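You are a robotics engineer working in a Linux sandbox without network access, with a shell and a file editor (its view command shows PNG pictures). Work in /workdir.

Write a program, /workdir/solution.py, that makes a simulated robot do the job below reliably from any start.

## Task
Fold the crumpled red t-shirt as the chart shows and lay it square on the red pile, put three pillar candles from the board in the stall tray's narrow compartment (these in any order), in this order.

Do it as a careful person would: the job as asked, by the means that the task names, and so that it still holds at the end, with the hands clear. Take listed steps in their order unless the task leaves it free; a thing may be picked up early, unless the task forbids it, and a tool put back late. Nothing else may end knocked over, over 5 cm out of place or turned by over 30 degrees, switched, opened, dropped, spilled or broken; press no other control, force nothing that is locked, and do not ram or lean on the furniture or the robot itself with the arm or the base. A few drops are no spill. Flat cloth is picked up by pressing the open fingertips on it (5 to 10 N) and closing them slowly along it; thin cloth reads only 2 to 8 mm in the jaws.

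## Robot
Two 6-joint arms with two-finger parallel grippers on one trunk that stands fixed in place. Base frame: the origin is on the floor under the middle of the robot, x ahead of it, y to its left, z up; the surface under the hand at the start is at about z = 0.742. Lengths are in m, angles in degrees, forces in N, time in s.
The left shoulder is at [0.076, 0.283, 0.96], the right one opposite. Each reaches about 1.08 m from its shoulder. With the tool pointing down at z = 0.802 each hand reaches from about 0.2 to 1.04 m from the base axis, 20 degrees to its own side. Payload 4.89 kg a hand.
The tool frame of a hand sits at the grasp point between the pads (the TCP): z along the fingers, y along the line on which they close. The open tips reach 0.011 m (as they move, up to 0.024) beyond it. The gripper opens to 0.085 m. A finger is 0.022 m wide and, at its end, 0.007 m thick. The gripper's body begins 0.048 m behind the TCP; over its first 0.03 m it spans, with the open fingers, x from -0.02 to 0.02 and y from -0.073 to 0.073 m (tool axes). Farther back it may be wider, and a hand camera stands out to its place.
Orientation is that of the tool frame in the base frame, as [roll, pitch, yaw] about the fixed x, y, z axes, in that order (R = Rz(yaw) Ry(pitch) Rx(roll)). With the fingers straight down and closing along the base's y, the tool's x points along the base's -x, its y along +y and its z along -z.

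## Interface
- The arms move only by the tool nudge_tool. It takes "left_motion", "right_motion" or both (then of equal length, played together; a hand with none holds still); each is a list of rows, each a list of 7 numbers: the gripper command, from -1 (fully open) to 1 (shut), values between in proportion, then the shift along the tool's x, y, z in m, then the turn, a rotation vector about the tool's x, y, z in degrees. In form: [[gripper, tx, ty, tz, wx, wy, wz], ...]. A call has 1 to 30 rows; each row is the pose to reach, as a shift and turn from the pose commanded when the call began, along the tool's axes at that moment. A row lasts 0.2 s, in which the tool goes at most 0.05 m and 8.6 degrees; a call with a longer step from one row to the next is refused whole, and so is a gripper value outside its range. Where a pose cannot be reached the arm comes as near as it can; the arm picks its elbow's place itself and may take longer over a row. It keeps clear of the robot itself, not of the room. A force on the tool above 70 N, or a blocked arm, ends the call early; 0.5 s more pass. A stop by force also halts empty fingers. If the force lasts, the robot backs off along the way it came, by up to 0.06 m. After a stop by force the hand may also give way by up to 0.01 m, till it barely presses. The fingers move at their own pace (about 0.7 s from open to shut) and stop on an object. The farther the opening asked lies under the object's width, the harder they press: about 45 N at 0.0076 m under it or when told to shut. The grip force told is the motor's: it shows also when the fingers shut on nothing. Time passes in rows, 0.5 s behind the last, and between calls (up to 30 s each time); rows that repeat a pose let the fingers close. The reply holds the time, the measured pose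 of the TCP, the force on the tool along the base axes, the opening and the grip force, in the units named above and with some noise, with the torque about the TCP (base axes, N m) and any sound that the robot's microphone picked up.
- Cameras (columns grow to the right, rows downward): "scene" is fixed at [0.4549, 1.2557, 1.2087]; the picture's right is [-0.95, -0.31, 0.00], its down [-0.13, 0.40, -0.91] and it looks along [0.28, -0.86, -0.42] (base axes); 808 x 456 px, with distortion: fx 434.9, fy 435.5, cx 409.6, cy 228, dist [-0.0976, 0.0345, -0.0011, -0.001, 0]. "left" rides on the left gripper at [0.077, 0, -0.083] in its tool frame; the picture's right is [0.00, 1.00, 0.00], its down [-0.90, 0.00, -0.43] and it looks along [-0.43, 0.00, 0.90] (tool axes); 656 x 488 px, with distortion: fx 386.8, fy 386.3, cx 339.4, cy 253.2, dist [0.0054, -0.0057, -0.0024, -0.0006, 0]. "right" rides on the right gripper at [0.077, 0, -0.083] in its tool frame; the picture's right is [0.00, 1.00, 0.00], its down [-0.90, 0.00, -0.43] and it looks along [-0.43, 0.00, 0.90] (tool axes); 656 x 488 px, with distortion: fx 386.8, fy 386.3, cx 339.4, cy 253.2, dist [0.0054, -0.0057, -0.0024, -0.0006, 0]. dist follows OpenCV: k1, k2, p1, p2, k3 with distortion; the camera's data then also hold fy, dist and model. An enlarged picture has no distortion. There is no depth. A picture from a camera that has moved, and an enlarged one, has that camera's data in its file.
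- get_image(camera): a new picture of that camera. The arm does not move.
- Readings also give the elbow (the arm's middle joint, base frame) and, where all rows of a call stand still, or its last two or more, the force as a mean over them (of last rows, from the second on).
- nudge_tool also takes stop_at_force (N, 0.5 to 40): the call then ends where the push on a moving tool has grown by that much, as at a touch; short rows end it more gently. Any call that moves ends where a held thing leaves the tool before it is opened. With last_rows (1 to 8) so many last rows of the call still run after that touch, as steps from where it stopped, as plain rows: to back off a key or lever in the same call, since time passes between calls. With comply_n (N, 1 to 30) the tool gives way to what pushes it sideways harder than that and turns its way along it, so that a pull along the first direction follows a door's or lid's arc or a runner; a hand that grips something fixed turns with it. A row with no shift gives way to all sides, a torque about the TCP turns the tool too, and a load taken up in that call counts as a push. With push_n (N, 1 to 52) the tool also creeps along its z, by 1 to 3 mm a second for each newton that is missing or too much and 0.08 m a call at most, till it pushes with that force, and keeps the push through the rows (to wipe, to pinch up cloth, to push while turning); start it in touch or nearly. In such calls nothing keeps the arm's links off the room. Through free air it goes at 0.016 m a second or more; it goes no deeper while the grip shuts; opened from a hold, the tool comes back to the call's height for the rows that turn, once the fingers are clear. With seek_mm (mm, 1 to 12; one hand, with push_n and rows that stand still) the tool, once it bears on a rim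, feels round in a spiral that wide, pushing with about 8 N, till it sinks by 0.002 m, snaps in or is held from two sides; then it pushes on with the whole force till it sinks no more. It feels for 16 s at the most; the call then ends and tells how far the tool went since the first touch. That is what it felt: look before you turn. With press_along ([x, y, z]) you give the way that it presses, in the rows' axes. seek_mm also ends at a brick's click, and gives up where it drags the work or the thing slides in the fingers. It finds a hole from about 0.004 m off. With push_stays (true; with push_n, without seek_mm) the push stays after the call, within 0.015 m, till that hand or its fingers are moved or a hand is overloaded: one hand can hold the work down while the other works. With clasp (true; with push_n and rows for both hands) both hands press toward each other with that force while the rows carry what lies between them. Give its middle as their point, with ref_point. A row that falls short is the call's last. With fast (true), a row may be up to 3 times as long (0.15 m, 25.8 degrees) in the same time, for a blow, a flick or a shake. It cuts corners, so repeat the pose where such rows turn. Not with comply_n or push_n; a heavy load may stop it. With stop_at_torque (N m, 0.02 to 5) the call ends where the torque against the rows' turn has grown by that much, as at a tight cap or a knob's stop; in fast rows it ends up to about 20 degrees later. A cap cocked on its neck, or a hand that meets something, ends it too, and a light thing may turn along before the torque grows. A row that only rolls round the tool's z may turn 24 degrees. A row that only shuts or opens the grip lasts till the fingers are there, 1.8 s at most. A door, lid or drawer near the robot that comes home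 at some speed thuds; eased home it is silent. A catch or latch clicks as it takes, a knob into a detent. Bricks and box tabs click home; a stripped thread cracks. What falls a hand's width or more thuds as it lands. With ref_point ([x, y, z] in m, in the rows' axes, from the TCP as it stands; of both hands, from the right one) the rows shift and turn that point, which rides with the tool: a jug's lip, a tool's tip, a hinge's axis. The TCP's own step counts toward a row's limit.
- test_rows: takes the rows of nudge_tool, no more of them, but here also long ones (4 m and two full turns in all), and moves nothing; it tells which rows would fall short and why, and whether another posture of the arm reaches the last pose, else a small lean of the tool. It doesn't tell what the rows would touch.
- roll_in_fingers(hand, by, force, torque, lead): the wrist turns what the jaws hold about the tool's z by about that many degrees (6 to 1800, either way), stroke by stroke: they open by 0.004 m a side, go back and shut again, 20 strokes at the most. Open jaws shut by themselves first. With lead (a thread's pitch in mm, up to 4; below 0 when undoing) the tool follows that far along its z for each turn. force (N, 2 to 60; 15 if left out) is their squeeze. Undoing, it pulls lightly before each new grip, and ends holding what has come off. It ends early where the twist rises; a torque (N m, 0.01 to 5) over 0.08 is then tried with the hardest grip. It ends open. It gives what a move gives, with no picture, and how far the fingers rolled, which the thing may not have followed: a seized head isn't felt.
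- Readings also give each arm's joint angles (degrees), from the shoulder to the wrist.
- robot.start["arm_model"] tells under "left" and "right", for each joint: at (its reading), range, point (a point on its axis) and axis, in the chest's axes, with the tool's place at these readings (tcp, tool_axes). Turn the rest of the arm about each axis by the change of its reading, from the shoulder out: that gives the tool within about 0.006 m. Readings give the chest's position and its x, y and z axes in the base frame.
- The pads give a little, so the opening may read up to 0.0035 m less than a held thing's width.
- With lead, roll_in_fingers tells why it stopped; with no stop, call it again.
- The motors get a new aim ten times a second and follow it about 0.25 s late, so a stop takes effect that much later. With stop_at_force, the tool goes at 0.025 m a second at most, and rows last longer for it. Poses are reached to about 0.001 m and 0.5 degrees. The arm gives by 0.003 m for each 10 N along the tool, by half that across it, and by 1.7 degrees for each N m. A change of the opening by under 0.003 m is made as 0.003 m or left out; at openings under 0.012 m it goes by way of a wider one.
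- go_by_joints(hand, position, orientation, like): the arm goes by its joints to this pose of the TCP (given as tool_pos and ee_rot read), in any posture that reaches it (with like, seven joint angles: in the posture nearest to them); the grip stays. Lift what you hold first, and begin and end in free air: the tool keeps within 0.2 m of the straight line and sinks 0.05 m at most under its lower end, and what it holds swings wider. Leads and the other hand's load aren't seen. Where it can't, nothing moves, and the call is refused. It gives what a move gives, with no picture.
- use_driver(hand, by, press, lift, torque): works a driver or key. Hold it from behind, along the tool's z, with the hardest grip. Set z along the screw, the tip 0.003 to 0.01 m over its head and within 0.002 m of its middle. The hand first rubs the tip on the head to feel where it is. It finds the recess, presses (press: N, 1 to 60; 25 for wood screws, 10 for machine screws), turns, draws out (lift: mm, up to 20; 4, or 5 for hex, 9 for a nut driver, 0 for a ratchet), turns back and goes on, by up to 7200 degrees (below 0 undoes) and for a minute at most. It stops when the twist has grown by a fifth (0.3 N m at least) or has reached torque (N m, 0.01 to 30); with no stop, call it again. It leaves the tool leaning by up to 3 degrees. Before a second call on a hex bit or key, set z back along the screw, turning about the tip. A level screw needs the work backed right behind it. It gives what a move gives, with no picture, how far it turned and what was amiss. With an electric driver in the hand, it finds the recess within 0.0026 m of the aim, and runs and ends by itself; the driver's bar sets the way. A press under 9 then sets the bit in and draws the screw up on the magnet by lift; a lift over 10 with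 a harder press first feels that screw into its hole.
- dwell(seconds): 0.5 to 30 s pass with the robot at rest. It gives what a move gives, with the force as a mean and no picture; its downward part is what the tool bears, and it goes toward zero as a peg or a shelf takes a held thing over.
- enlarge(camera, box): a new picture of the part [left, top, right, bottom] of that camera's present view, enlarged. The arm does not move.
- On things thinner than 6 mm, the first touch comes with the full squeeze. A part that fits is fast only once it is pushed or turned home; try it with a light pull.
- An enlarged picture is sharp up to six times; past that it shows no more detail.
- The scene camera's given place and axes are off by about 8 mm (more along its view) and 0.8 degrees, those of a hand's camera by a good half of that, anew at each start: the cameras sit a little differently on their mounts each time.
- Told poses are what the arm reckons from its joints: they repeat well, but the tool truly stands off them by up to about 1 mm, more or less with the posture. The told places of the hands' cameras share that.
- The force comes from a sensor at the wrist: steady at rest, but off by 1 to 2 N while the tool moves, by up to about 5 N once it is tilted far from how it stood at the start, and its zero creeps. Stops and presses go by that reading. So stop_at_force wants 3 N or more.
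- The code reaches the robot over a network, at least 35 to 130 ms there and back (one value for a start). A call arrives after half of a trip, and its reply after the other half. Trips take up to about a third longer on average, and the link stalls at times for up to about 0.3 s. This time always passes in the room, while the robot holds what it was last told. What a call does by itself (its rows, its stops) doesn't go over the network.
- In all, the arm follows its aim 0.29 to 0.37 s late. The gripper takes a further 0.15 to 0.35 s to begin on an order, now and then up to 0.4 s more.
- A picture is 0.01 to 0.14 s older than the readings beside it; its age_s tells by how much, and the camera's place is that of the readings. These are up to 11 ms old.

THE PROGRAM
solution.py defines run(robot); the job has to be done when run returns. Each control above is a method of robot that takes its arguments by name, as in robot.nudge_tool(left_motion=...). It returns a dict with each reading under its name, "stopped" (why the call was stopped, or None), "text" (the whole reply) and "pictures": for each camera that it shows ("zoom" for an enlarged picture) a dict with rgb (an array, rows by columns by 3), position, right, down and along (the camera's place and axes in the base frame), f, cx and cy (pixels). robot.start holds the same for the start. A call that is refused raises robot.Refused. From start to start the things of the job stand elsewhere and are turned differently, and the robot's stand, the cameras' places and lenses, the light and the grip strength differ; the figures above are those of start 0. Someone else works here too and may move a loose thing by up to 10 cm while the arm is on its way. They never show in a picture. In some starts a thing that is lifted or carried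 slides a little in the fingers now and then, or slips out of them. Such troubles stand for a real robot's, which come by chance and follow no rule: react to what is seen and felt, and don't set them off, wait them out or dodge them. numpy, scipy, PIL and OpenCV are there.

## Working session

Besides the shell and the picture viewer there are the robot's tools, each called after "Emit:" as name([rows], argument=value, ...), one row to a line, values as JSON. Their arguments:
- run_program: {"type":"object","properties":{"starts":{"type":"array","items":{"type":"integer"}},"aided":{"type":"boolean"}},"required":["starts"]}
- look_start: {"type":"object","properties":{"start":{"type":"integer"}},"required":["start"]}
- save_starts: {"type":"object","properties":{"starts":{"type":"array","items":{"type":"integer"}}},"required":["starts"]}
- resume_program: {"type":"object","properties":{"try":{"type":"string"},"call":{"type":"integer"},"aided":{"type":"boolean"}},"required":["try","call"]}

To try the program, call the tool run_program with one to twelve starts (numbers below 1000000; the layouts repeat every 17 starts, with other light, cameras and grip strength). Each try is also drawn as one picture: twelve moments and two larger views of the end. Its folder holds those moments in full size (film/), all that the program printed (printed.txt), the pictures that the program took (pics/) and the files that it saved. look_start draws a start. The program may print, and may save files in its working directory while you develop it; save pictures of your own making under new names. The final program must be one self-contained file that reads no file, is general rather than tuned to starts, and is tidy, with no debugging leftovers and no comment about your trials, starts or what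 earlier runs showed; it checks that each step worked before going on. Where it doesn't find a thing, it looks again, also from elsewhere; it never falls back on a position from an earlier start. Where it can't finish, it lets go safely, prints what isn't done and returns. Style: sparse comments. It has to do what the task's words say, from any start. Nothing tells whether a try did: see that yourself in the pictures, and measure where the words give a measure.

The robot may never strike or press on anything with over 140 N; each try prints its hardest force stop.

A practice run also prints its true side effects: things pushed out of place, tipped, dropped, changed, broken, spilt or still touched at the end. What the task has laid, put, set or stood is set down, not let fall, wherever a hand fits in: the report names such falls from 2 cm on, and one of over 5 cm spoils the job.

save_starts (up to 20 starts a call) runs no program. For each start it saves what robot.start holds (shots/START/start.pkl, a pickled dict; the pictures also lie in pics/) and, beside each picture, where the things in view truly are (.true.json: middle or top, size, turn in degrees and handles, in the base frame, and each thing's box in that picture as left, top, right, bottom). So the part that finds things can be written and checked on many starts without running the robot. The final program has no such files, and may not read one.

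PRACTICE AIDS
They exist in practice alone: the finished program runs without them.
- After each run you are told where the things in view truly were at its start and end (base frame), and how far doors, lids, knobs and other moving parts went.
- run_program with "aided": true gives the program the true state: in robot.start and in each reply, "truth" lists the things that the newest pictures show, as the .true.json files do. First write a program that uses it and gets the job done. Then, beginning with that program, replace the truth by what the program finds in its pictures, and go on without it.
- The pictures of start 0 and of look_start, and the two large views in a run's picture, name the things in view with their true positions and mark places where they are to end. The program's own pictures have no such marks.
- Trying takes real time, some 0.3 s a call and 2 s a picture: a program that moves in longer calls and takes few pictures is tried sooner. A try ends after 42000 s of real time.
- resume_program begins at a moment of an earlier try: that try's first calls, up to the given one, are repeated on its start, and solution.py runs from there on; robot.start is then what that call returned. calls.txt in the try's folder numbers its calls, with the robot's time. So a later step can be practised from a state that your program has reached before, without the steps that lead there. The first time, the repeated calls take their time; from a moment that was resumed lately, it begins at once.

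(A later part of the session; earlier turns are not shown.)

```bash
cd /workdir && cat src/60_routes.py src/70_worker.py
```

```text
# ---------------------------------------------------------------- how to get there

# Fingertips by hand, the yaw across which they close, and the lean wished for.
Station = namedtuple('Station', 'tips yaw lean pinch', defaults=((0, 0), False))
LEANS = np.array([lean for lean in itertools.product(range(-70, 71, 10), repeat=2) if np.hypot(*lean) < 73])
NO_PINCH = (abs(LEANS[:, 0]) > 30) | (LEANS[:, 1] != 0)
IMPOSSIBLE = 1e4


def smoothest(leans, rolls, costs, rigid):
    """The cheapest chain of leans, one for each point of a way; a rigid load keeps its lean."""
    total, origins = costs[0], []
    for i in range(1, len(costs)):
        change = (length(leans[i - 1][:, None] - leans[i]) / 20) ** 2
        if rigid:
            change = IMPOSSIBLE * (1 - np.eye(len(LEANS)))
        steps = total[:, None] + change + IMPOSSIBLE * (abs(rolls[i - 1][:, None] - rolls[i]) > 90)
        origins.append(steps.argmin(0))
        total = steps.min(0) + costs[i]
    picks = [total.argmin()]
    for origin in reversed(origins):
        picks.insert(0, origin[picks[0]])
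    return total.min(), (np.arange(len(picks)), np.array(picks))


def best_route(bench, choices, twists, held, rigid):
    """Legs of poses, one leg a station, for the best of these (penalty, stations)."""
    least, legs = 200, None
    for penalty, stations in sorted(choices, key=lambda choice: choice[0]):
        if penalty >= least:
            break
        hands = list(stations[0].tips)
        idle = [arm_shape(hand, held.get(hand, PARK[hand]))[0] for hand in HANDS if hand not in hands]
        ends = np.cumsum([0] + [1 + int(max(abs(b.yaw - a.yaw) / 30,
                                            *(length(b.tips[h] - a.tips[h]) / 0.15 for h in hands)))
                                for a, b in zip(stations, stations[1:])])
        shares = np.stack([np.interp(range(ends[-1] + 1), ends, row) for row in np.eye(len(ends))], 1)
        options = {hand: [] for hand in hands}
        for hand, flip, twist in itertools.product(hands, (0, 180), twists):
            yaws = shares @ [[s.yaw + flip + twist] for s in stations]
            poses = Pose((shares @ [s.tips[hand] for s in stations])[:, None], tool(yaws, *LEANS.T))
            balls, margin = arm_shape(hand, poses)
            if margin.max(1).min() < 0:
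                continue
            leans = Place(0, yaws).point(*LEANS.T) - (shares @ [s.lean for s in stations])[:, None]
            costs = ((length(leans) / 50) ** 2 + excess(0.002 - bench.headroom(balls)[..., 1:], 0.002)
                     + IMPOSSIBLE * (margin < 0) + (twist / 12) ** 2 / len(yaws))
            costs[ends[[s.pinch for s in stations]]] += IMPOSSIBLE * NO_PINCH + (LEANS[:, 0] / 15) ** 2
            if hand in held:
                costs[0] += 6 * (3 - (poses.R[0] * held[hand].R).sum((1, 2)))
            options[hand].append((costs.min(1).sum(), poses, balls, leans, costs))
        for choice in sorted(itertools.product(*options.values()), key=lambda c: sum(o[0] for o in c)):
            if penalty + sum(option[0] for option in choice) >= least:
                break
            for order in itertools.permutations(zip(hands, choice)):
                total, way, others = penalty, {}, idle
                for hand, (_, poses, balls, leans, costs) in order:
                    for gap in (arms_gap(balls, other) for other in others):
                        costs = costs + IMPOSSIBLE * (gap < 0.012) + excess(0.05 - gap[..., None], 0.012)
                    cost, picks = smoothest(leans, posture(hand, poses)[..., 5], costs, rigid)
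                    total, others = total + cost, [balls[picks][:, None]]
                    way[hand] = list(map(Pose, poses.tip[:, 0], poses.R[picks]))
                if total < least:
                    least, legs = total, [[{h: way[h][i + 1] for h in hands} for i in range(a, b)]
                                          for a, b in zip([-1, *ends], ends)]
    if legs is None:
        raise Setback('the arms found no way')
    return legs


def swing(start, goal, straight):
    """Poses between two, by the joints; the fingertips may keep to straight lines."""
    path = [dict(start) for _ in range(16)]
    for hand in goal:
        postures = np.linspace(posture(hand, start[hand]), posture(hand, goal[hand]), len(path))
        for poses, q, tip in zip(path, postures, np.linspace(start[hand].tip, goal[hand].tip, len(path))):
            poses[hand] = Pose(tip, pose_of(hand, q).R) if straight else pose_of(hand, q)
    return path[1:]


def slack(bench, path):
    """For each pose, how far the arms are from their limits, each other and all else."""
    poses = {hand: Pose(*map(np.array, zip(*(stop[hand] for stop in path)))) for hand in HANDS}
    balls, gaps = map(list, zip(*(arm_shape(hand, poses[hand]) for hand in HANDS)))
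    gaps.append(arms_gap(*balls) - 0.025)
    if bench:
        gaps += [bench.headroom(arm).min(-1) - 0.012 for arm in balls]
    return np.min(gaps, 0)


def free_way(bench, start, goal, tether=np.inf):
    def raised(poses, z):
        return {h: Pose(at_height(poses[h].tip, max(poses[h].tip[2], z)), poses[h].R) for h in goal}

    ends = slack(bench, [start, {**start, **goal}]).min()
    detours = [[]] + [[raised(start, z), raised(goal, z)] for z in (0.92, 1.1)]
    detours += [[raised(start, 0.92), {h: PARK[h] for h in goal}, raised(goal, 0.92)]]
    orders = [[goal]] + [[[hand], [OTHER[hand]]] for hand in HANDS if len(goal) == 2]
    ways = []
    for order, detour, straight in itertools.product(orders, detours, (True, False)):
        path = [start]
        for stop, hands in itertools.product(detour + [goal], order):
            path += swing(path[-1], {hand: stop[hand] for hand in hands}, straight)
        span = max(length(poses[LEFT].tip - poses[RIGHT].tip) for poses in path)
        least = min(slack(bench, path).min() - min(ends, 0), tether - span)
        if least > -0.001:
            return path
        ways.append((least, path))
    least, path = max(ways, key=lambda way: way[0])
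    if least < -0.012:
        raise Setback('the arms found no free way')
    return path


# ---------------------------------------------------------------- looking and reaching

CAMERA = np.array([0.077, 0, -0.083 - TIP])
TABLE_GUESS = 0.742


def sighting(target, distance, R, off_axis):
    """The pose that shows the target so many degrees off the fingers' direction."""
    cos, sin = toward(off_axis)
    return Pose(target - R @ (CAMERA + distance * np.array([-sin, 0, cos])), R)


class Worker:
    def __init__(self, robot):
        self.robot, self.arms = robot, Arms(robot)
        self.bench = self.home = None
        self.mounts, self.tints, self.holding = {}, {}, set()

    def alone(self, poses):
        """These poses, with an idle hand out of the way."""
        return {**{hand: PARK[hand] for hand in HANDS if hand not in self.holding}, **poses}

    def route(self, *choices, twists=(0, -15, 15, -30, 30), rigid=False):
        """Each choice is a list of stations, or a penalty and such a list."""
        choices = [choice if isinstance(choice, tuple) else (0, choice) for choice in choices]
        return best_route(self.bench, choices, twists, self.arms.poses(self.holding), rigid)

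    def travel(self, goal, opening=None, tether=np.inf):
        path = free_way(self.bench, self.arms.poses(), goal, tether)
        self.arms.move(list(goal), Step(path, opening, 0.22))

    def follow(self, *legs, speed=0.2):
        self.arms.move(list(legs[0][0]), *(Step(leg, speed=speed) for leg in legs))

    def grasp(self, down, opening, width):
        hand, = down[-1]
        self.holding.add(hand)
        self.follow(down, speed=0.1)
        self.arms.move([hand], Step(opening=opening))
        if abs(self.arms.width(hand) - width) > 0.004:
            raise Setback('the fingers missed their hold')

    def release(self, opening, *legs):
        hands, self.holding = list(self.holding), set()
        self.arms.move(hands, Step(opening=opening), *(Step(leg, speed=0.08) for leg in legs[:-1]), Step(legs[-1]))

    def picture(self, hand):
        return self.robot.get_image(camera=hand)['pictures'][hand]

    def look(self, hand):
        return View(self.picture(hand), self.mounts[hand], self.tints[hand])

    def overlook(self, xy, distance, offsets, hand=None):
        """Views from above of points ahead and left of a spot, as seen from the arm's base."""
        hand = hand or nearer_hand(xy)
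        place, views = Place(xy, outward(hand, xy)), []
        for offset in offsets:
            target = at_height(place.point(*offset), self.bench.z)
            goals = [self.alone({hand: sighting(target, distance, tool(place.heading, lean), 14)})
                     for lean in sorted(range(-44, 45, 3), key=lambda lean: abs(lean + 14))]
            slacks = slack(self.bench, [{**self.arms.poses(), **goal} for goal in goals])
            self.travel(goals[np.minimum(slacks, 0.005).argmax()], FULL_OPEN)
            views.append(self.look(hand))
        return views

    def survey(self):
        middle = np.mean([pose.tip[1] for pose in self.arms.poses().values()]) + 0.1
        lanes = {LEFT: 0.24 + 0.7 * middle, RIGHT: -0.22 + 0.5 * middle}
        shots = []
        for x, z, yaw, ahead, aside in [(0.42, 1.22, 0, -20, 0), (0.6, 1.25, 0, 5, 0),
                                        (0.66, 1.18, -75, 5, 15), (0.66, 1.18, 75, -5, -15)]:
            self.travel({h: Pose(np.array([x, lanes[h], z]), tool(yaw * SIDE[h], ahead, aside * SIDE[h]))
                         for h in HANDS}, FULL_OPEN)
            shots += [(hand, self.picture(hand)) for hand in HANDS]
        self.mounts = fit_mounts(shots)
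        self.tints = {hand: table_tint([p for h, p in shots if h == hand]) for hand in HANDS}
        views = [View(picture, self.mounts[hand], self.tints[hand]) for hand, picture in shots]
        self.bench = Bench(views, self.touch_table(ROOM.depth(bare_table(views, TABLE_GUESS))))
        self.see_candles(self.bench.board)

    def touch_table(self, room):
        merits = {h: np.minimum(room, 0.15) - 0.3 * abs(distance_from(h, ROOM.xy) - 0.65) for h in HANDS}
        hand = max(HANDS, key=lambda h: merits[h].max())
        xy = ROOM.xy.reshape(-1, 2)[merits[hand].argmax()]
        above = {hand: Pose(at_height(xy, TABLE_GUESS + 0.25), tool(outward(hand, xy)))}
        self.travel(self.alone(above), 0.015)
        self.follow([moved(above, -0.225 * UP)])
        if not self.arms.move([hand], Step([moved(above, -0.28 * UP)], speed=0.02), stop_at_force=5):
            raise Setback('the table was not felt')
        self.arms.move([hand], Step(rows=4), push_n=3)
        z = self.arms.pose(hand).tip[2]
        self.follow([above])
        return z

    def see_candles(self, xy, view=None, around=0.22):
        """Renew what is known of the standing candles near a spot."""
        view = view or self.overlook(xy, 0.5, [(0, 0)])[0]
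        grid, top = Grid(Place(xy, 0), around, around, 0.002), self.bench.z + BOARD_TOP + CANDLE_HEIGHT
        in_sight = grid.depth(view.shows(at_height(grid.xy, top)) & (length(grid.xy - xy) < around))
        seen = find_candles(view, grid, top)
        unseen = [candle for candle in self.bench.candles if grid.sample(in_sight, candle) < 0.03]
        self.bench.update(candles=distinct(seen + unseen))
        return seen

    def see_stall(self, beside=None):
        """Find the tray again. With no shirt beside it, the shirt covers the pile."""
        bench, (tray, pile) = self.bench, self.bench.stall
        grid = Grid(tray, 0.33, 0.29, 0.002)
        allowed = (bench.inside(grid.xy) > 0.005) | (bench.off_tray(grid.xy) < 0.005)
        if beside:
            allowed &= outside(beside, grid.xy) > 0.008
        for offset in [(0, 0), (-0.1, 0), (0.1, 0.06), (0.1, -0.06)]:
            views = self.overlook(tray.xy, 0.56, [offset])
            stall = find_stall(views, grid, bench.z, allowed)
            if stall:
                covered = pile._replace(place=carried_along(pile.place, tray, stall.tray))
                bench.update(stall=stall if beside else Stall(stall.tray, covered))
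                return views[0]
        raise Setback('the stall tray was not found')
```

```bash
cd /workdir && cat src/80_folding.py
```

```text
# ---------------------------------------------------------------- folding

FIRM_PINCH = 0.0022
# The way of the hands that tuck a side: outward from its fold line, and height.
TUCK = [(-0.17, 0.18), (-0.17, 0.145), (-0.08, 0.065), (-0.04, 0.035), (0.005, 0.012)]


class Folder(Worker):
    def pair(self, place, ahead, half_span, height, lean=0.0, pinch=False):
        """A station of both hands side by side, closing along the place's heading."""
        tips = {h: at_height(place.point(ahead, SIDE[h] * half_span), self.bench.z + height) for h in HANDS}
        return Station(tips, place.heading + 90, lean * toward(place.heading), pinch)

    def pinch(self, above, down, opening, feel=False):
        arms, hands = self.arms, list(above[-1])
        self.travel(self.alone(above[-1]), opening)
        self.holding.update(hands)
        for _ in range(3):
            spots = {hand: down[-1][hand] for hand in hands}
            if feel:
                arms.move(hands, Step([moved(spots, -0.015 * UP)], speed=0.025), stop_at_force=4)
            else:
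                self.follow([{h: Pose(tip + (0.003 + 0.011 * abs(R[2, 0])) * UP, R) for h, (tip, R) in spots.items()}])
            arms.move(hands, Step(rows=3), push_n=6)
            arms.move(hands, Step(opening=0, rows=2), push_n=6)
            hands = [hand for hand in hands if arms.width(hand) < FIRM_PINCH]
            if not hands:
                return
            opening += 0.008
            arms.move(hands, Step(opening=0.015), Step([moved(arms.poses(hands), 0.03 * UP)]), Step(opening=opening))
        raise Setback('the cloth would not be pinched')

    def check_hold(self):
        if not all(map(self.arms.grips, self.holding)):
            raise Setback('the cloth is not in the fingers')

    def span(self):
        return length(self.arms.pose(LEFT).tip - self.arms.pose(RIGHT).tip)

    def see_cloth(self, close=False):
        for _ in range(3):
            offsets = [(-0.03, 0)] if close else [(-0.14, 0), (0.12, 0)]
            cloth = Cloth(self.overlook(self.bench.shirt, 0.42 if close else 0.6, offsets), self.bench)
            shift, self.bench.shirt = length(cloth.middle - self.bench.shirt), cloth.middle
            if shift < 0.08:
                break
        return cloth

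    def find_shirt(self):
        bench = self.bench
        for spot in (bench.shirt, plan_relay(bench), bench.heap, bench.board, bench.stall.tray.xy):
            bench.shirt = spot
            with contextlib.suppress(Setback):
                return self.see_cloth(close=length(spot - bench.heap) < 0.1)
        bench.shirt = bench.stall.pile.place.xy
        raise Setback('the shirt was not found')

    def corner(self, cloth, costs):
        """A hand, a sharp corner heading into the cloth, and ways to pinch it; by a rim, closing along it."""
        bench = self.bench
        inward, blunt = cloth.corners()
        spots = cloth.outline + 0.013 * inward
        unfit = excess(0.015 - np.minimum(bench.inside(spots), bench.off_tray(spots))[:, None], 0.005)
        costs = {h: costs[h] + 50 * blunt + unfit + reach_cost(h, spots[:, None], outward(h, spots[:, None]))
                 for h in costs}
        hand = min(costs, key=lambda h: costs[h].min())
        spot, way_in = spots[costs[hand].argmin()], inward[costs[hand].argmin()]
        corner, off_rim, ways = Place(spot, bearing(way_in)), bench.clear(spot), []
        if abs(off_rim) < 0.05:
            around = toward(np.arange(0, 360, 30))
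            way_in = np.sign(off_rim) * unit(bench.clear(spot + 0.015 * around) @ around)
        for twist in range(-60, 91, 30):
            xy = spot + max(0.022 + 0.024 * abs(toward(twist)[1]) - abs(off_rim), 0) * way_in
            ways.append((abs(twist) / 10, [Station({hand: at_height(xy, bench.z + z)}, bearing(way_in) + twist,
                                                   pinch=True) for z in (0.06, 0.012)]))
        return hand, corner, ways

    def trail(self, holder, corner, ways, place):
        """Let the shirt hang from one corner, then drag its lowest part straight on the table."""
        def onward(yaw):
            return [Station({holder: at_height(xy, self.bench.z + z)}, yaw) for xy, z in points]

        points = [(plan_lift(self.bench, holder, corner.xy), TRAIL[0][1])]
        points += [(place.point(ahead), z) for ahead, z in TRAIL]
        turn = wrap(place.heading + 25 * SIDE[holder] - corner.heading)
        above, down, *lift, lower, drag = self.route(*(
            (penalty + abs(wrap(more)) / 10,
             way + [Station({holder: way[0].tips[holder] + 0.2 * UP}, way[0].yaw)] + onward(way[0].yaw + turn + more))
            for penalty, way in ways for more in (0, -40, 40, -80, 80, -360 * np.sign(turn))), twists=[0])
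        self.pinch(above, down, 0.04, feel=True)
        self.follow(*lift)
        self.check_hold()
        self.bench.shirt = place.xy
        self.follow(lower, drag, speed=0.12)
        self.check_hold()

    def lay_aside(self, holder):
        """Trail the shirt from this hand onto the free table."""
        place, xy = plan_trail(self.bench, holder)[1], self.arms.pose(holder).tip[:2]
        points = [(plan_lift(self.bench, holder, xy), TRAIL[0][1])]
        points += [(place.point(ahead), z) for ahead, z in TRAIL[:2] + [(0.12, 0.3), (0.16, 0.05)]]
        first, *legs = self.route([Station({holder: at_height(xy, self.bench.z + z)}, 0) for xy, z in points],
                                  twists=range(-60, 91, 30))
        self.travel(self.alone(first[-1]))
        self.bench.shirt = place.xy
        self.follow(*legs)

    def take_far_end(self, hand, place):
        end = place.xy
        for _ in range(3):
            cloth = Cloth(self.overlook(end, 0.42, [(-0.03, 0)], hand), self.bench)
            distances = length(cloth.outline - place.point(0.5))
            aim, end = end, cloth.outline[distances.argmax()]
            if length(end - aim) < 0.1:
                break
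        self.pinch(*self.route(*self.corner(cloth, {hand: -400 * distances})[2], twists=[0]), 0.04, feel=True)

    def draw(self, holder, place):
        """Stretch the shirt between the hands and draw what hangs from them onto the table."""
        def station(span, ahead, height, back, higher):
            sleeve = at_height(place.point(ahead, -side * SLEEVE_TIP[1]), self.bench.z + height)
            to_hem = at_height(place.point(back, side * (SLEEVE_TIP[1] + BODY)) - place.xy, higher)
            tips = {OTHER[holder]: sleeve, holder: sleeve + to_hem * span / DIAGONAL}
            under = [Place(tip[:2], place.heading).point(*patch(-0.04, 0.09, 0.04, 0.01)) for tip in tips.values()]
            rise = max(self.bench.z + self.bench.highest(xy) + 0.015 - tip[2] for xy, tip in zip(under, tips.values()))
            return Station({hand: tip + max(rise, 0) * UP for hand, tip in tips.items()},
                           place.heading, 30 * toward(place.heading + 40 * side))

        side = SIDE[holder]
        bar, stretch, *_ = self.route([station(self.span(), *DRAW[0])] + [station(DIAGONAL + 0.015, *d) for d in DRAW])
        self.travel(bar[-1], tether=self.span() + 0.005)
        self.arms.move(HANDS, Step(stretch, speed=0.025), stop_at_force=4)
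        self.check_hold()
        self.bench.shirt = place.point(-0.17)
        *legs, up = self.route([station(self.span() - 0.016, *d) for d in DRAW])
        self.follow(*legs)
        self.release(0.05, up)

    def unfurl(self, cloth, face_down=None):
        """Take the shirt by two opposite ends; a hand that reaches across turns it over."""
        trails = {hand: plan_trail(self.bench, hand) for hand in HANDS}
        costs = {h: cost - 15 * place.local(cloth.middle)[0] for h, (cost, place) in trails.items()}
        if face_down:
            costs = {h: costs[h] + 100 * (SIDE[h] * face_down.local(cloth.outline)[1] > -0.12) for h in HANDS}
        holder, corner, ways = self.corner(cloth, costs)
        self.trail(holder, corner, ways, trails[holder][1])
        self.take_far_end(OTHER[holder], trails[holder][1])
        self.draw(holder, plan_draw(self.bench, holder))

    def lay_out(self, collar, goal):
        """Lift the shirt by its shoulders and lay it down from the hem on."""
        if collar.grips is None:
            return False
        (start, half), (end, taut) = between(*collar.grips), between(*goal.point(*collar.spots.T))
        stations = [self.pair(start, 0, half, 0.07), self.pair(start, 0, half, 0, pinch=True)]
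        stations += [self.pair(place, ahead, taut - 0.004, height, lean) for place, ahead, height, lean in (
            (start, -0.08, 0.42, 0), (end, -0.288, 0.55, 0), (end, -0.438, 0.47, 0), (end, -0.166, 0.18, 20),
            (end, 0, 0.012, 25), (end, 0, 0.04, 25), (end, -0.03, 0.14, 20))]
        try:
            above, down, *lift, lower, lay, clear, up = self.route(stations, twists=range(-75, 91, 15))
        except Setback:
            return False
        self.pinch(above, down, 0.03)
        self.follow(*lift)
        self.check_hold()
        self.bench.shirt = goal.point(HEM / 2)
        self.follow(lower, lay)
        self.release(0.03, clear, up)
        return True

    def spread(self, goal):
        """Bring the shirt to lie flat and face up; tell where, and which sleeves are not open."""
        lays, cloth = 0, self.find_shirt()
        for _ in range(14):
            collar = cloth.collar()
            shirt = collar and cloth.flat(collar.place)
            if shirt and not cloth.print_place(shirt):
                lays = 0
                self.unfurl(cloth, face_down=shirt)
            elif shirt and lays:
                return shirt, [side for side in (1, -1) if not cloth.neat(shirt, side, False)]
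            elif collar and lays < 3 and self.lay_out(collar, goal):
                lays += 1
            else:
                lays = 0
                self.unfurl(cloth)
            cloth = self.see_cloth()
        raise Setback('the shirt would not lie flat')

    def tuck(self, shirt, side, drags, high):
        """Lift the shirt along a fold line and lay it down again over its hanging side and sleeve.

        A high lift also lets the other side drop open.
        """
        def station(hands, place, out, height, stretch=0.003, pinch=False):
            spots = place.point(grips + (stretch, -stretch), side * (FOLD_LINE + out - TAPER))
            return Station(dict(zip(hands, at_height(spots, self.bench.z + height))), place.heading, pinch=pinch)

        grips, after = np.array(TUCK_GRIPS), after_tuck(shirt, side, drags)
        grips[1] += np.clip(0.012 - self.bench.inside(shirt.point(grips[1], side * FOLD_LINE)), 0, 0.07)
        lifts = [(60 * high, [])] + high * [(0, [(-0.25, 0.4), (-0.37, 0.37)]), (20, [(-0.25, 0.4), (-0.3, 0.33)])]
        above, down, lift, *lay, clear, up = self.route(*((penalty, [
            station(hands, shirt, 0, 0.07, 0), station(hands, shirt, 0, 0, 0, True),
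            *(station(hands, shirt, *spot) for spot in swing_out + TUCK),
            *(station(hands, after, *spot) for spot in ((-0.015, 0.006), (0.01, 0.014), (0, 0.14)))])
            for hands in (HANDS, HANDS[::-1]) for penalty, swing_out in lifts))
        self.pinch(above, down, 0.032)
        self.follow(lift)
        self.check_hold()
        self.bench.shirt = after.point(HEM / 2)
        self.follow(*lay)
        self.release(0.014, clear, up)
        return after

    def fold_sides(self):
        (shirt, untidy), tucked = self.spread(plan_layout(self.bench).flat), []
        for _ in range(7):
            if untidy:
                plan, tucked = plan_layout(self.bench, shirt, [(-untidy[0], untidy[0])]), []
            else:
                plan = plan_layout(self.bench, shirt, itertools.permutations({1, -1} - set(tucked)))
            expected = self.tuck(shirt, plan.side, plan.drags, bool(untidy))
            tucked.append(plan.side)
            cloth, caught = self.see_cloth(), untidy[1:]
            shirt, untidy = cloth.untidy_sides(expected, tucked)
            untidy = untidy or caught
            if len(tucked) == 2 and not untidy:
                return shirt, cloth.print_place(shirt)
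        raise Setback('the sides did not fold neatly')
```

```bash
cd /workdir && cat src/85_stacking.py src/90_candles.py; cat dev/debug.py; cat dev/build.sh; cat dev/sum.sh; cat /tmp/carry.py
```

```text
# ---------------------------------------------------------------- onto the pile

# Ahead of the packet's middle, height and lean of the hands that lay it down and leave it.
LAYING = [(0.14, 0.3, 0), (0.14, 0.218, 0), (0.056, 0.193, 0), (-0.014, 0.128, 15), (-0.084, 0.053, 30),
          (-0.109, 0.018, 35), (-0.134, 0.038, 35), (-0.14, 0.13, 25)]


class Stacker(Folder):
    def slide_tray(self, goal, beside=None):
        def station(hand, place, height):
            return Station({hand: at_height(place.point(NEAR_RIM), self.bench.z + height)},
                           place.heading + 90, pinch=True)

        for _ in range(3):
            self.see_stall(beside)
            tray, pile = self.bench.stall
            if length(tray.xy - goal.xy) < 0.012 and abs(wrap(tray.heading - goal.heading)) < 4:
                return
            above, down, slide, up = self.route(*([
                station(hand, *spot) for spot in ((tray, 0.07), (tray, 0.011), (goal, 0.011), (goal, 0.1))]
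                for hand in HANDS), twists=[0], rigid=True)
            self.travel(self.alone(above[-1]), 0.04)
            self.grasp(down, 0, RIM_WIDTH)
            self.follow(slide, speed=0.1)
            self.bench.update(stall=Stall(goal, pile._replace(place=carried_along(pile.place, tray, goal))))
            self.release(0.035, up)
        raise Setback('the tray did not follow')

    def return_tray(self):
        if self.home:
            self.slide_tray(self.home)
            self.home = None

    def carry(self, start, goal, surface):
        """Lift the shirt at its waist, so that the hem hangs behind the collar, and lay it down collar first."""
        over = goal.shifted(LAYING[0][0])
        stations = [self.pair(start, 0, WAIST_GRIP, 0.07), self.pair(start, 0, WAIST_GRIP, 0.004, pinch=True)]
        stations += [self.pair(Place(xy, heading), 0, WAIST_GRIP, 0.35) for xy, heading
                     in zip(np.linspace(start.xy, over.xy, 3, False), np.linspace(start.heading, over.heading, 3, False))]
        stations += [self.pair(goal, ahead, WAIST_GRIP, surface + height, lean) for ahead, height, lean in LAYING]
        above, down, lift, *lay, clear, up = self.route(stations, twists=(0, -15, 15))
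        self.pinch(above, down, 0.046)
        self.follow(lift, speed=0.15)
        self.check_hold()
        self.follow(*lay[:3], speed=0.15)
        self.bench.shirt = goal.xy
        self.follow(*lay[3:], speed=0.12)
        self.release(0.02, clear, up)

    def see_packet(self, expected, print_offset, views, on_pile):
        """The folded shirt's place, told by its print."""
        cloth = Cloth(views, self.bench, on_pile)
        printed = cloth.print_place(expected.shifted(PACKET))
        if not printed:
            raise Setback('the print is not on top')
        packet = printed.shifted(*print_offset)
        out = outside(Box(packet, PACKET, FOLDED), cloth.outline)
        if on_pile:
            out = np.minimum(out, outside(self.bench.stall.pile, cloth.outline) - 0.01)
        if out.max() > 0.02:
            raise Setback('the folded shirt is not neat')
        return packet

    def stack(self, strip, printed):
        middle = strip.shifted(-PACKET + 0.002)
        print_offset = *printed.local(middle.xy), middle.heading - printed.heading
        box, waist = strip_box(strip), strip.shifted(WAIST)
        self.see_stall(box)
        plan = plan_handover(self.bench, box, 0)
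        if plan.rest:
            self.carry(waist, plan.rest, 0)
            packet = self.see_packet(plan.rest, print_offset, self.overlook(plan.rest.xy, 0.5, [(0, 0)]), False)
            box, waist = Box(packet, PACKET + 0.005, FOLDED + 0.005), packet.shifted(0.02 - PACKET)
            plan = plan_handover(self.bench, box, 0.02 - PACKET, HANDOVERS[:2])
        if plan.tray:
            self.home = self.home or self.bench.stall.tray
            self.attempt(lambda: self.slide_tray(plan.tray, box), 3)
        self.carry(waist, self.bench.stall.pile.place, PILE_TOP)
        self.square_up(print_offset)

    def square_up(self, print_offset):
        for tolerance in (0.006, 0.008, 0.012, 0.016):
            views = [self.see_stall()]
            pile = self.bench.stall.pile.place
            packet = self.see_packet(pile, print_offset, views, True)
            if length(packet.xy - pile.xy) + PACKET * abs(np.radians(packet.heading - pile.heading)) < tolerance:
                return
            self.drag(packet, pile)
        raise Setback('the shirt is not square on the pile')

    def drag(self, start, goal):
        """Shift the folded shirt with the open fingertips resting on it."""
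        top = self.bench.z + PILE_TOP
        above, down, drag, up = self.route(*([
            Station({hand: at_height(place.xy, top + z)}, place.heading + turn, pinch=True)
            for place, z in ((start, 0.035), (start, 0), (goal, 0), (goal, 0.08))]
            for hand in HANDS for turn in (0, 45, 90, 135)), twists=[0], rigid=True)
        hand, = above[-1]
        self.travel(self.alone(above[-1]), 0.078)
        self.arms.move([hand], Step([moved(down[-1], -0.02 * UP)], speed=0.02), stop_at_force=3)
        self.arms.move([hand], Step(rows=4), push_n=2.5)
        sunk = (self.arms.pose(hand).tip[2] - top) * UP
        self.arms.move([hand], Step([moved(drag[-1], sunk)], speed=0.02, rows=3), push_n=2.5)
        self.follow(up)

    def take_off_pile(self):
        pile = self.bench.stall.pile.place
        above, down = self.route(*([
            Station({hand: at_height(pile.point(0.04), self.bench.z + PILE_TOP + z)}, pile.heading + 90, pinch=True)
            for z in (0.09, 0.01)] for hand in HANDS), twists=range(-60, 91, 30))
        self.pinch(above, down, 0.03, feel=True)
        self.lay_aside(*self.holding)
        self.let_go()

    def place_shirt(self):
        on_pile = self.bench.off_tray(self.bench.shirt) < 0
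        self.return_tray()
        if on_pile:
            self.take_off_pile()
        self.stack(*self.fold_sides())

    def let_go(self):
        """Set down what is held, open the hands and raise them."""
        arms, bench = self.arms, self.bench
        for hand in sorted(self.holding, key=arms.grips):
            with contextlib.suppress(Setback, self.robot.Refused):
                height = arms.pose(hand).tip[2] - bench.z
                if arms.grips(hand) and arms.opening[hand]:
                    arms.move([hand], Step([moved(arms.poses([hand]), -height * UP)]), stop_at_force=5)
                elif arms.grips(hand) and len(self.holding) == 1 and height > 0.1:
                    self.lay_aside(hand)
            self.holding.remove(hand)
            with contextlib.suppress(Setback, self.robot.Refused):
                rise = max(bench.z + 0.16 - arms.pose(hand).tip[2], 0) * UP
                arms.move([hand], Step(opening=min(arms.width(hand) + 0.025, FULL_OPEN)),
                          Step([moved(arms.poses([hand]), rise)]))

    def attempt(self, step, tries):
        for left in reversed(range(tries)):
            try:
                return step()
            except (Setback, self.robot.Refused):
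                self.let_go()
                if not left:
                    raise


# ---------------------------------------------------------------- candles

SLOTS = np.array([-0.074, 0, 0.074])
CANDLE_GRIP = 0.055  # over its foot


class Job(Stacker):
    def stocked(self, xy):
        return outside(Box(self.bench.stall.tray.shifted(COMPARTMENT), 0.015, 0.1), xy) < 0

    def grip_yaws(self, xy):
        """Penalties and yaws with which the fingers keep off the other candles."""
        yaws = np.arange(0, 180, 22.5)
        fingers = Place(xy, yaws[:, None]).point(0, np.array([-0.055, -0.035, 0.035, 0.055]))
        gaps = nearest(fingers, self.bench.candles) - CANDLE_RADIUS
        return [(penalty, yaw) for penalty, yaw in zip(excess(0.05 - gaps, 0.01), yaws) if penalty < 8]

    def candle_route(self, xy, goal):
        def stations(hand, pick, put):
            swept = pick + outward(hand, goal) - outward(hand, xy)
            put = swept + wrap(put - swept, 180)
            return [Station({hand: at_height(spot, self.bench.z + CANDLE_GRIP - TIP + z)}, yaw, pinch=True)
                    for spot, z, yaw in ((xy, 0.11, pick), (xy, BOARD_TOP, pick), (xy, over, pick), (goal, over, put),
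                                         (goal, 0.025, put), (goal, 0, put), (goal, 0.09, put))]

        lane = Place(xy, bearing(goal - xy)).point(*patch(0, length(goal - xy), 0.03, 0.01))
        over = self.bench.highest(lane) + 0.02
        legs = self.route(*((a + b, stations(hand, pick, put))
                            for hand in HANDS if distance_from(hand, [xy, goal]).max() < 1.03
                            for a, pick in self.grip_yaws(xy) for b, put in self.grip_yaws(goal)),
                          twists=[0], rigid=True)
        # The candle is held at the TCP, not at the fingertips.
        return [[{hand: Pose(tip + TIP * (R[:, 2] + UP), R) for hand, (tip, R) in poses.items()} for poses in leg]
                for leg in legs]

    def move_candle(self, xy, goal):
        bench, others = self.bench, [other for other in self.bench.candles if other is not xy]
        bench.update(candles=others)
        try:
            legs = self.candle_route(xy, goal)
        except Setback:
            goal = plan_relay(bench)
            legs = self.candle_route(xy, goal)
        finally:
            bench.update(candles=others + [xy])
        above, down, lift, over, lower, put, up = legs
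        hand, = above[-1]
        self.travel(self.alone(above[-1]), FULL_OPEN)
        shift = min((seen - xy for seen in self.see_candles(xy, self.look(hand), 0.06)), key=length, default=None)
        if shift is None or length(shift) > 0.015:
            raise Setback('the candle is not where it was')
        down, lift = ([moved(poses, at_height(shift, 0)) for poses in leg] for leg in (above + down, lift))
        self.grasp(down, 2 * CANDLE_RADIUS - 0.005, 2 * CANDLE_RADIUS)
        bench.update(candles=others + [goal])
        self.follow(lift, over, lower)
        if not self.arms.move([hand], Step([moved(put[-1], -0.015 * UP)], speed=0.015), stop_at_force=4):
            raise Setback('the candle did not touch down')
        self.release(0.062, up)

    def loose_candle(self):
        """Look where candles were last, then all about the board and from there to the tray."""
        bench = self.bench
        compartment = bench.stall.tray.point(COMPARTMENT)
        known = sorted((xy for xy in bench.candles if not self.stocked(xy)), key=lambda xy: length(xy - compartment))
        for spot in [*known, *np.linspace(bench.board, compartment, 4), *bench.board + 0.15 * toward([0, 120, 240])]:
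            loose = [xy for xy in self.see_candles(spot) if not self.stocked(xy)]
            if loose:
                return min(loose, key=lambda xy: length(xy - compartment))
        raise Setback('no more candles were found')

    def stock_candles(self):
        bench = self.bench
        for _ in range(3 * len(SLOTS)):
            self.see_stall()
            self.see_candles(bench.stall.tray.point(COMPARTMENT))
            if sum(map(self.stocked, bench.candles)) >= len(SLOTS):
                return
            xy = self.loose_candle()
            free = [slot for slot in bench.stall.tray.point(COMPARTMENT, SLOTS)
                    if nearest(slot, [other for other in bench.candles if other is not xy]) > 0.055]
            if not free:
                raise Setback('the compartment has no free place')
            self.move_candle(xy, max(free, key=lambda slot: length(slot - bench.board)))
        raise Setback('the candles did not stay in the compartment')


def run(robot):
    job = Job(robot)
    steps = [('finding the things', job.survey, 2), ('folding the shirt onto the pile', job.place_shirt, 8),
             ('putting the tray back', job.return_tray, 3), ('putting the candles in the tray', job.stock_candles, 8)]
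    for i, (_, step, tries) in enumerate(steps):
        try:
            job.attempt(step, tries)
        except (Setback, robot.Refused) as trouble:
            print(f"Not done: {', '.join(name for name, *_ in steps[i:])} ({trouble}).")
            return
    print('The shirt lies folded on the pile and three candles stand in the narrow compartment.')


import sys, os, pickle, time
np.set_printoptions(precision=3, suppress=True, linewidth=200)
class Spy:
    """logs calls and saves pictures"""
    def __init__(s, robot):
        sys.stdout = open('log.txt', 'w', buffering=1)
        s.r, s.Refused, s.start, s.n, s.t0, s.truth = robot, robot.Refused, robot.start, 0, time.time(), {}
        if 'left_tool_pos' not in s.start: s.start = robot.dwell(seconds=.5)
        s.last = s.start; s.calls = 0
        s.k = int(os.getcwd().split('start')[-1])
        global SPY; SPY = s
    def where(s):
        f = sys._getframe(2); out = []
        while f and f.f_code.co_name != 'run':
            if f.f_code.co_name[0] != '<': out.append(f.f_code.co_name)
            f = f.f_back
        return [o for o in out[::-1] if o not in ('move', 'picture', 'look', 'attempt', 'traced')]
    def save(s, tag, **d):
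        s.n += 1; pickle.dump(dict(d, tag=tag), open(f'p{s.n:03d}.pkl', 'wb')); return s.n
    def __getattr__(s, name):
        def call(**kw):
            s.calls += 1; r = getattr(s.r, name)(**kw); w = s.where()
            if name in ('get_image', 'enlarge'):
                p = next(iter(r['pictures'].values()))
                n = s.save('/'.join(w[-2:]), **p, truth=r.get('truth'), cam=kw['camera'], reading={k: v for k, v in s.last.items() if k[:4] in ('left', 'righ')})
                t = [t for t in r.get('truth') or [] if t['name'] == 'red t-shirt']
                for x in r.get('truth') or []: s.truth[x['name']] = x
                print('pic', n, kw['camera'], '/'.join(w), t and {k: t[0].get(k) for k in ('own_corners', 'neck', 'top_z')})
            elif name == 'test_rows':
                if 'short' in r['text']: print('TEST', '/'.join(w), r['text'][:400])
            else:
                s.last = r
                print(f"  [{'/'.join(w[-3:])}] t={r['time']} real={time.time()-s.t0:.0f}", *[f"{h[0]}: p={r[h+'_tool_pos']} F={r.get(h+'_mean force', r[h+'_ft_force'])} w={r[h+'_gripper_width']}" for h in HANDS if h + '_motion' in kw],
                      *[l[:150] for l in r['text'].split('\n') if not l.startswith(('time', 'left_', 'right_', 'chest', 'left joints', 'right joints'))])
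            return r
        return call
def film(tag, box=None):
    r = SPY.r.enlarge(camera='scene', box=list(box)) if box else SPY.r.get_image(camera='scene')
    print('film', SPY.save(tag, **next(iter(r['pictures'].values())), truth=r.get('truth'), cam='scene'), tag)
def shot(tag, xyz, r=.22):
    global SCENE
    if 'SCENE' not in globals(): SCENE = View(SPY.r.get_image(camera='scene')['pictures']['scene'])
    u, v = SCENE.project(np.array(xyz)); d = min(220, 435 * r / length(xyz - SCENE.eye)); u, v = np.clip(u, d, 807 - d), np.clip(v, d, 455 - d)
    film(tag, [int(u - d), int(v - d), int(u + d), int(v + d)])
_route = best_route
def best_route(*a, **k):
    legs = _route(*a, **k)
    print('  route', *[f"{h[0]}: yaw {bearing(legs[0][-1][h].R[:,1])-90:.0f} leans {[int(np.degrees(np.arccos(min(1,-l[-1][h].R[2,2])))+.5) for l in legs]}" for h in legs[0][0]])
    return legs
_Cloth = Cloth.__init__
def _cloth(s, views, bench, *a, **k):
    _Cloth(s, views, bench, *a, **k)
    g = Grid(Place(s.middle, 0), .33, .33, .0012); pts = at_height(g.xy, bench.z + .005 + PILE_TOP * any(a)); im = np.zeros(g.shape + (3,), np.uint8)
    for v in views[::-1]:
        m = v.shows(pts); im[m] = cv2.remap(v.rgb, v.project(pts).astype(np.float32), None, 1)[m]
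    c = s.collar(); print('  collar', round(s.misfit, 1), c)
    for P, col, r in [(s.outline[::4], (0, 0, 255), 1)] + ([(c.grips, (0, 255, 0), 3)] if c and c.grips is not None else []):
        for q in g.index(P).T: cv2.circle(im, (int(q[1]), int(q[0])), r, col, -1)
    SPY.save('ortho', rgb=im[::-1, ::-1].copy())
Cloth.__init__ = _cloth
_flat=Cloth.flat
def flat(s,near,tucked=(),untidy=()):
    p=_flat(s,near,tucked,untidy); q=p or near; m=abs(s.misses(q,silhouette(tucked,untidy))); a,l=q.local(s.outline)
    print('flat',p and (p.xy,round(p.heading)),tucked,untidy,'q80 %.3f max %.3f'%(np.quantile(m,.8),m.max()),'off',np.array(near.local(q.xy)),'%.1f'%(q.heading-near.heading),'ext',np.array([a.max(),a.min(),l.max(),l.min()]),[int(s.neat(q,k,k in tucked)) for k in (1,-1)])
    pp=s.print_place(q)
    if pp: print('  print',np.array(q.local(pp.xy)),'%.1f'%(pp.heading-q.heading),len(s.printed))
    return p
Cloth.flat=flat
def _plain(x):
    if isinstance(x, tuple) and hasattr(x, '_fields'): return ('@', type(x).__name__, [_plain(v) for v in x])
    if isinstance(x, dict): return {k: _plain(v) for k, v in x.items()}
    return x
def _rich(x):
    if isinstance(x, tuple) and len(x) == 3 and isinstance(x[0], str) and x[0] == '@': return globals()[x[1]](*map(_rich, x[2]))
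    if isinstance(x, dict): return {k: _rich(v) for k, v in x.items()}
    return x
def keep(job, name="state", **more):
    pickle.dump(_plain(dict(bench=job.bench.__dict__, mounts=job.mounts, tints=job.tints, **more)), open(name + '.pkl', 'wb'))
def restore(job, path):
    d = _rich(pickle.load(open(path, 'rb'))); job.bench = Bench.__new__(Bench); job.bench.__dict__ = d['bench']; job.mounts, job.tints = d['mounts'], d['tints']; return d
import traceback
_run = run
_let_go = Stacker.let_go
def let_go(s):
    e = sys.exc_info()
    if e[1]: print('NOTE', e[1], [x.name for x in traceback.extract_tb(e[2])][1:], 't=%s' % SPY.last['time'])
    LIMIT[0] -= 1
    if LIMIT[0] < 0: raise RuntimeError('too many setbacks')
    _let_go(s)
Stacker.let_go = let_go
LIMIT = [99]
def _trace(cls, name):
    old = getattr(cls, name)
    def traced(s, *a, **k):
        print('STEP', name, 'call', SPY.calls, 't=%s' % SPY.last['time'], *[x for x in a if isinstance(x, (Place, str, int, float))])
        keep(s, 'state%d' % SPY.calls, home=s.home, args={i: x for i, x in enumerate(a) if not isinstance(x, Cloth)})
        COUNT[name] = COUNT.get(name, 99) - 1
        if COUNT[name] < 0: raise RuntimeError('enough ' + name)
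        return old(s, *a, **k)
    setattr(cls, name, traced)
COUNT = {}
for _n in 'unfurl draw lay_out tuck stack carry square_up drag slide_tray stock_candles'.split(): _trace(Job, _n)
def run(robot):
    try: main(Spy(robot))
    except Exception: print('CRASH', traceback.format_exc())
#!/bin/sh
cd /workdir; cat src/*.py dev/debug.py /tmp/exp.py > solution.py; python3 -m py_compile solution.py
#!/bin/bash
cd /workdir; for d in $(ls -d runs/$1* | sort -V); do echo "== $d  $(grep -oE 't=[0-9.]+ real=[0-9]+' $d/log.txt | tail -1)"; grep -E "${2:-collar .* Collar|^flat|  print|Error:|NOTE|STEP|Not done|shirt lies}" $d/log.txt | sed -E 's/np.float64//g; s/array//g; s/([0-9]\.[0-9]{3})[0-9]+/\1/g' | cut -c1-${W:-170}; done
def carry(self, start, goal, surface, G=.055, LAY=LAYING, op=.046, sp=.12):
    over = goal.shifted(LAY[0][0])
    stations = [self.pair(start, 0, G, 0.07), self.pair(start, 0, G, 0.004, pinch=True)]
    stations += [self.pair(Place(xy, heading), 0, G, 0.35) for xy, heading in zip(np.linspace(start.xy, over.xy, 3, False), np.linspace(start.heading, over.heading, 3, False))]
    stations += [self.pair(goal, ahead, G, surface + height, lean) for ahead, height, lean in LAY]
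    above, down, lift, *lay, clear, up = self.route(stations, twists=(0, -15, 15))
    self.pinch(above, down, op); z=self.bench.z
    self.follow(lift, speed=0.15)
    self.follow(*lay[:3], speed=0.15)
    self.bench.shirt = goal.xy
    self.follow(*lay[3:], speed=sp)
    self.release(0.02, clear, up)
    Cloth([self.see_stall()],self.bench,True); shot('end',at_height(goal.xy,z+.05),.18)
def pat(self, pile, inner=.098):
    st=[self.pair(pile,.055,half,PILE_TOP+h) for half,h in ((.15,.06),(.15,0),(.12,0),(inner,.003),(.13,.003),(.13,.1))]
    above,down,*push,up=self.route(st,twists=[0])
    self.travel(self.alone(above[-1]),.05); self.follow(down); self.follow(*push[:2],speed=.04); shot('pat',at_height(pile.xy,self.bench.z+.05),.18)
    self.follow(push[2],up,speed=.1)
    Cloth([self.see_stall()],self.bench,True); shot('end',at_height(pile.xy,self.bench.z+.05),.18)
```

```bash
cd /workdir && ls dev /tmp/*.py | tr '\n' ' '; echo; cat dev/ed.py dev/sheet.py dev/pick.py dev/packets.py dev/corners.py; ls runs | tr '\n' ' '; df -h . | tail -1
```

```text
/tmp/c.py /tmp/c2.py /tmp/c3.py /tmp/carry.py /tmp/e.py /tmp/exp.py /tmp/fit.py /tmp/fit2.py /tmp/g.py /tmp/gen.py /tmp/gen2.py /tmp/lay.py /tmp/rect.py /tmp/s.py /tmp/s2.py /tmp/s3.py /tmp/t.py /tmp/t1.py /tmp/t2.py /tmp/t3.py /tmp/t4.py /tmp/tri.py /tmp/v.py /tmp/w.py  dev: __pycache__ base.py benches.py build.sh corners.py debug.py ed.py fake.py fitarm.py fitarm2.py fitarm3.py geo.py layouts.py load.py packets.py pairs.pkl pairs1.pkl pick.py plans.py sheet.py sum.sh truth.py 
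def sub(p,a,b):
    import glob; p=glob.glob('/workdir/src/'+p+'*')[0] if '/' not in p else p
    s=open(p).read(); assert a in s,(p,a); open(p,'w').write(s.replace(a,b))
def cut(p,a,b,new):
    import glob; p=glob.glob('/workdir/src/'+p+'*')[0] if '/' not in p else p
    s=open(p).read(); i=s.index(a); j=s.index(b,i) if b else len(s); open(p,'w').write(s[:i]+new+s[j:])
import sys,glob,pickle,cv2,numpy as np,os,re
# sheet.py RUNPREFIX cols width [ids or tag regex]
runs=sorted(glob.glob(f'/workdir/runs/{sys.argv[1]}' + ('' if '_' in sys.argv[1] else '_*')),key=lambda r:int(r.split('start')[-1]))
cols=int(sys.argv[2]); W=int(sys.argv[3]); H=int(W*float(os.environ.get("ASP",.66)))
sel=sys.argv[4:]
ims=[]
for run in runs:
  fs=sorted(glob.glob(run+'/p[0-9]*.pkl'))
  for j,f in enumerate(fs):
    p=pickle.load(open(f,'rb')); n=int(os.path.basename(f)[1:4])
    if sel and not any((int(s) in (n,j-len(fs))) if re.fullmatch(r'-?\d+',s) else re.search(s,p.get('tag','')) for s in sel): continue
    im=p['rgb'][:,:,::-1]
    if im.shape[1]==808 and 'CROP' in os.environ:
        x0,y0,x1,y1=map(int,os.environ['CROP'].split(',')); im=im[y0:y1,x0:x1]
    if 'box' in p:
        im=im.copy(); x0,x1,y0,y1=p['box']; r=(x1-x0)/im.shape[0]
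        for x in np.arange(np.ceil(x0*10)/10,x1,.1):
            cv2.putText(im,'%.1f'%x,(2,int((x1-x)/r)),0,.5,(255,255,0),1)
            for y in np.arange(np.ceil(y0*10)/10,y1,.1):
                cv2.drawMarker(im,(int((y1-y)/r),int((x1-x)/r)),(255,255,0),0,7)
                cv2.putText(im,'%.1f'%y,(int((y1-y)/r)-10,im.shape[0]-4),0,.5,(255,255,0),1)
    k=min(W/im.shape[1],H/im.shape[0]); im=cv2.resize(im,None,fx=k,fy=k,interpolation=cv2.INTER_AREA)[:H,:W]
    c=np.zeros((H,W,3),np.uint8); c[:im.shape[0],:im.shape[1]]=im
    cv2.putText(c,run.split('start')[-1]+':'+str(n)+' '+p.get('tag',''),(5,16),0,.5,(0,255,255),1,cv2.LINE_AA); ims.append(c)
while len(ims)%cols: ims.append(c*0)
cv2.imwrite('/tmp/a.png',np.vstack([np.hstack(ims[j:j+cols]) for j in range(0,len(ims),cols)]))
import sys,pickle,cv2,numpy as np,glob
# pick.py cols width run:start:n ...
cols,W=int(sys.argv[1]),int(sys.argv[2]); ims=[]
for a in sys.argv[3:]:
    r,s,ns=a.split(':')
    for n in ns.split(','):
        im=pickle.load(open(f'/workdir/runs/{int(r):03d}_start{s}/p{int(n):03d}.pkl','rb'))['rgb'][:,:,::-1]
        k=W/max(im.shape); im=cv2.resize(im,None,fx=k,fy=k,interpolation=cv2.INTER_AREA if k<1 else cv2.INTER_CUBIC)[:W,:W]
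        c=np.zeros((W,W,3),np.uint8); c[:im.shape[0],:im.shape[1]]=im; cv2.putText(c,f'{s}:{n}',(5,16),0,.5,(0,255,255),1,cv2.LINE_AA); ims.append(c)
while len(ims)%cols: ims.append(c*0)
cv2.imwrite('/tmp/a.png',np.vstack([np.hstack(ims[j:j+cols]) for j in range(0,len(ims),cols)]))
import pickle,cv2,numpy as np,glob,sys
ims=[]
for r in sys.argv[1:]:
  for f in sorted(glob.glob(f'/workdir/runs/{r}*/p[0-9]*.pkl')):
    p=pickle.load(open(f,'rb')); im=p['rgb'][:,:,::-1]
    if p['tag']=='ortho': ims.append(cv2.resize(im[125:425,125:425],(360,360),interpolation=cv2.INTER_CUBIC))
    elif p.get('cam')=='scene': ims.append(cv2.resize(im[:,120:680],(400,360),interpolation=cv2.INTER_AREA))
cv2.imwrite('/tmp/a.png',np.hstack(ims))
exec(open('/workdir/dev/load.py').read())
for run in runs(*sys.argv[1:]):
    L=open(run+'/log.txt').read().split('\n'); last=None
    for l in L:
        if l.startswith('pic') and 'own_corners' in l: last=eval(l[l.index('{'):])
        m=re.match(r'flat .*?array\(\[\s*([-\d.]+)\s*,\s*([-\d.]+)\s*\]\), (?:heading=np.float64\()?([-\d.]+)',l)
        if m and last:
            p=Place(np.array([float(m[1]),float(m[2])]),float(m[3])); c=np.array(last['own_corners'])
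            print(run[-12:],l[m.end():m.end()+14],*['(%d,%d)'%(1000*a,1000*b) for a,b in zip(*p.local(c))],'top %d'%(1000*(last['top_z']-c[:,2].min())))
002_start0 003_start3 004_start3 005_start20 005_start3 005_start37 006_start20 006_start3 006_start37 007_start37 008_start37 009_start37 010_start37 011_start37 012_start37 013_start37 014_start37 015_start37 016_start37 017_start37 018_start37 019_start37 020_start37 021_start37 022_start37 023_start37 024_start37 025_start37 026_start37 027_start37 028_start37 029_start37 030_start37 031_start37 032_start37 033_start37 034_start0 034_start20 034_start3 034_start37 035_start0 035_start1 035_start2 035_start3 035_start4 035_start5 035_start6 035_start7 035_start8 036_start0 036_start1 036_start2 036_start3 036_start4 036_start5 036_start6 036_start7 036_start8 037_start10 037_start11 037_start12 037_start13 037_start14 037_start15 037_start16 037_start9 038_start0 038_start14 038_start3 038_start5 039_start0 039_start14 039_start3 039_start5 040_start0 040_start3 040_start5 040_start8 041_start0 041_start3 041_start5 041_start8 042_start3 043_start5 044_start1 044_start5 045_start1 045_start5 046_start39 046_start48 047_start39 047_start48 048_start102 048_start104 048_start109 048_start110 048_start111 048_start114 048_start116 048_start118 049_start104 049_start105 050_start105 050_start121 051_start3 052_start3 053_start105 054_start105 055_start120 055_start123 055_start126 055_start128 056_start128 057_start128 058_start128 /dev/vda        252G  4.4G   77G   6% /
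```

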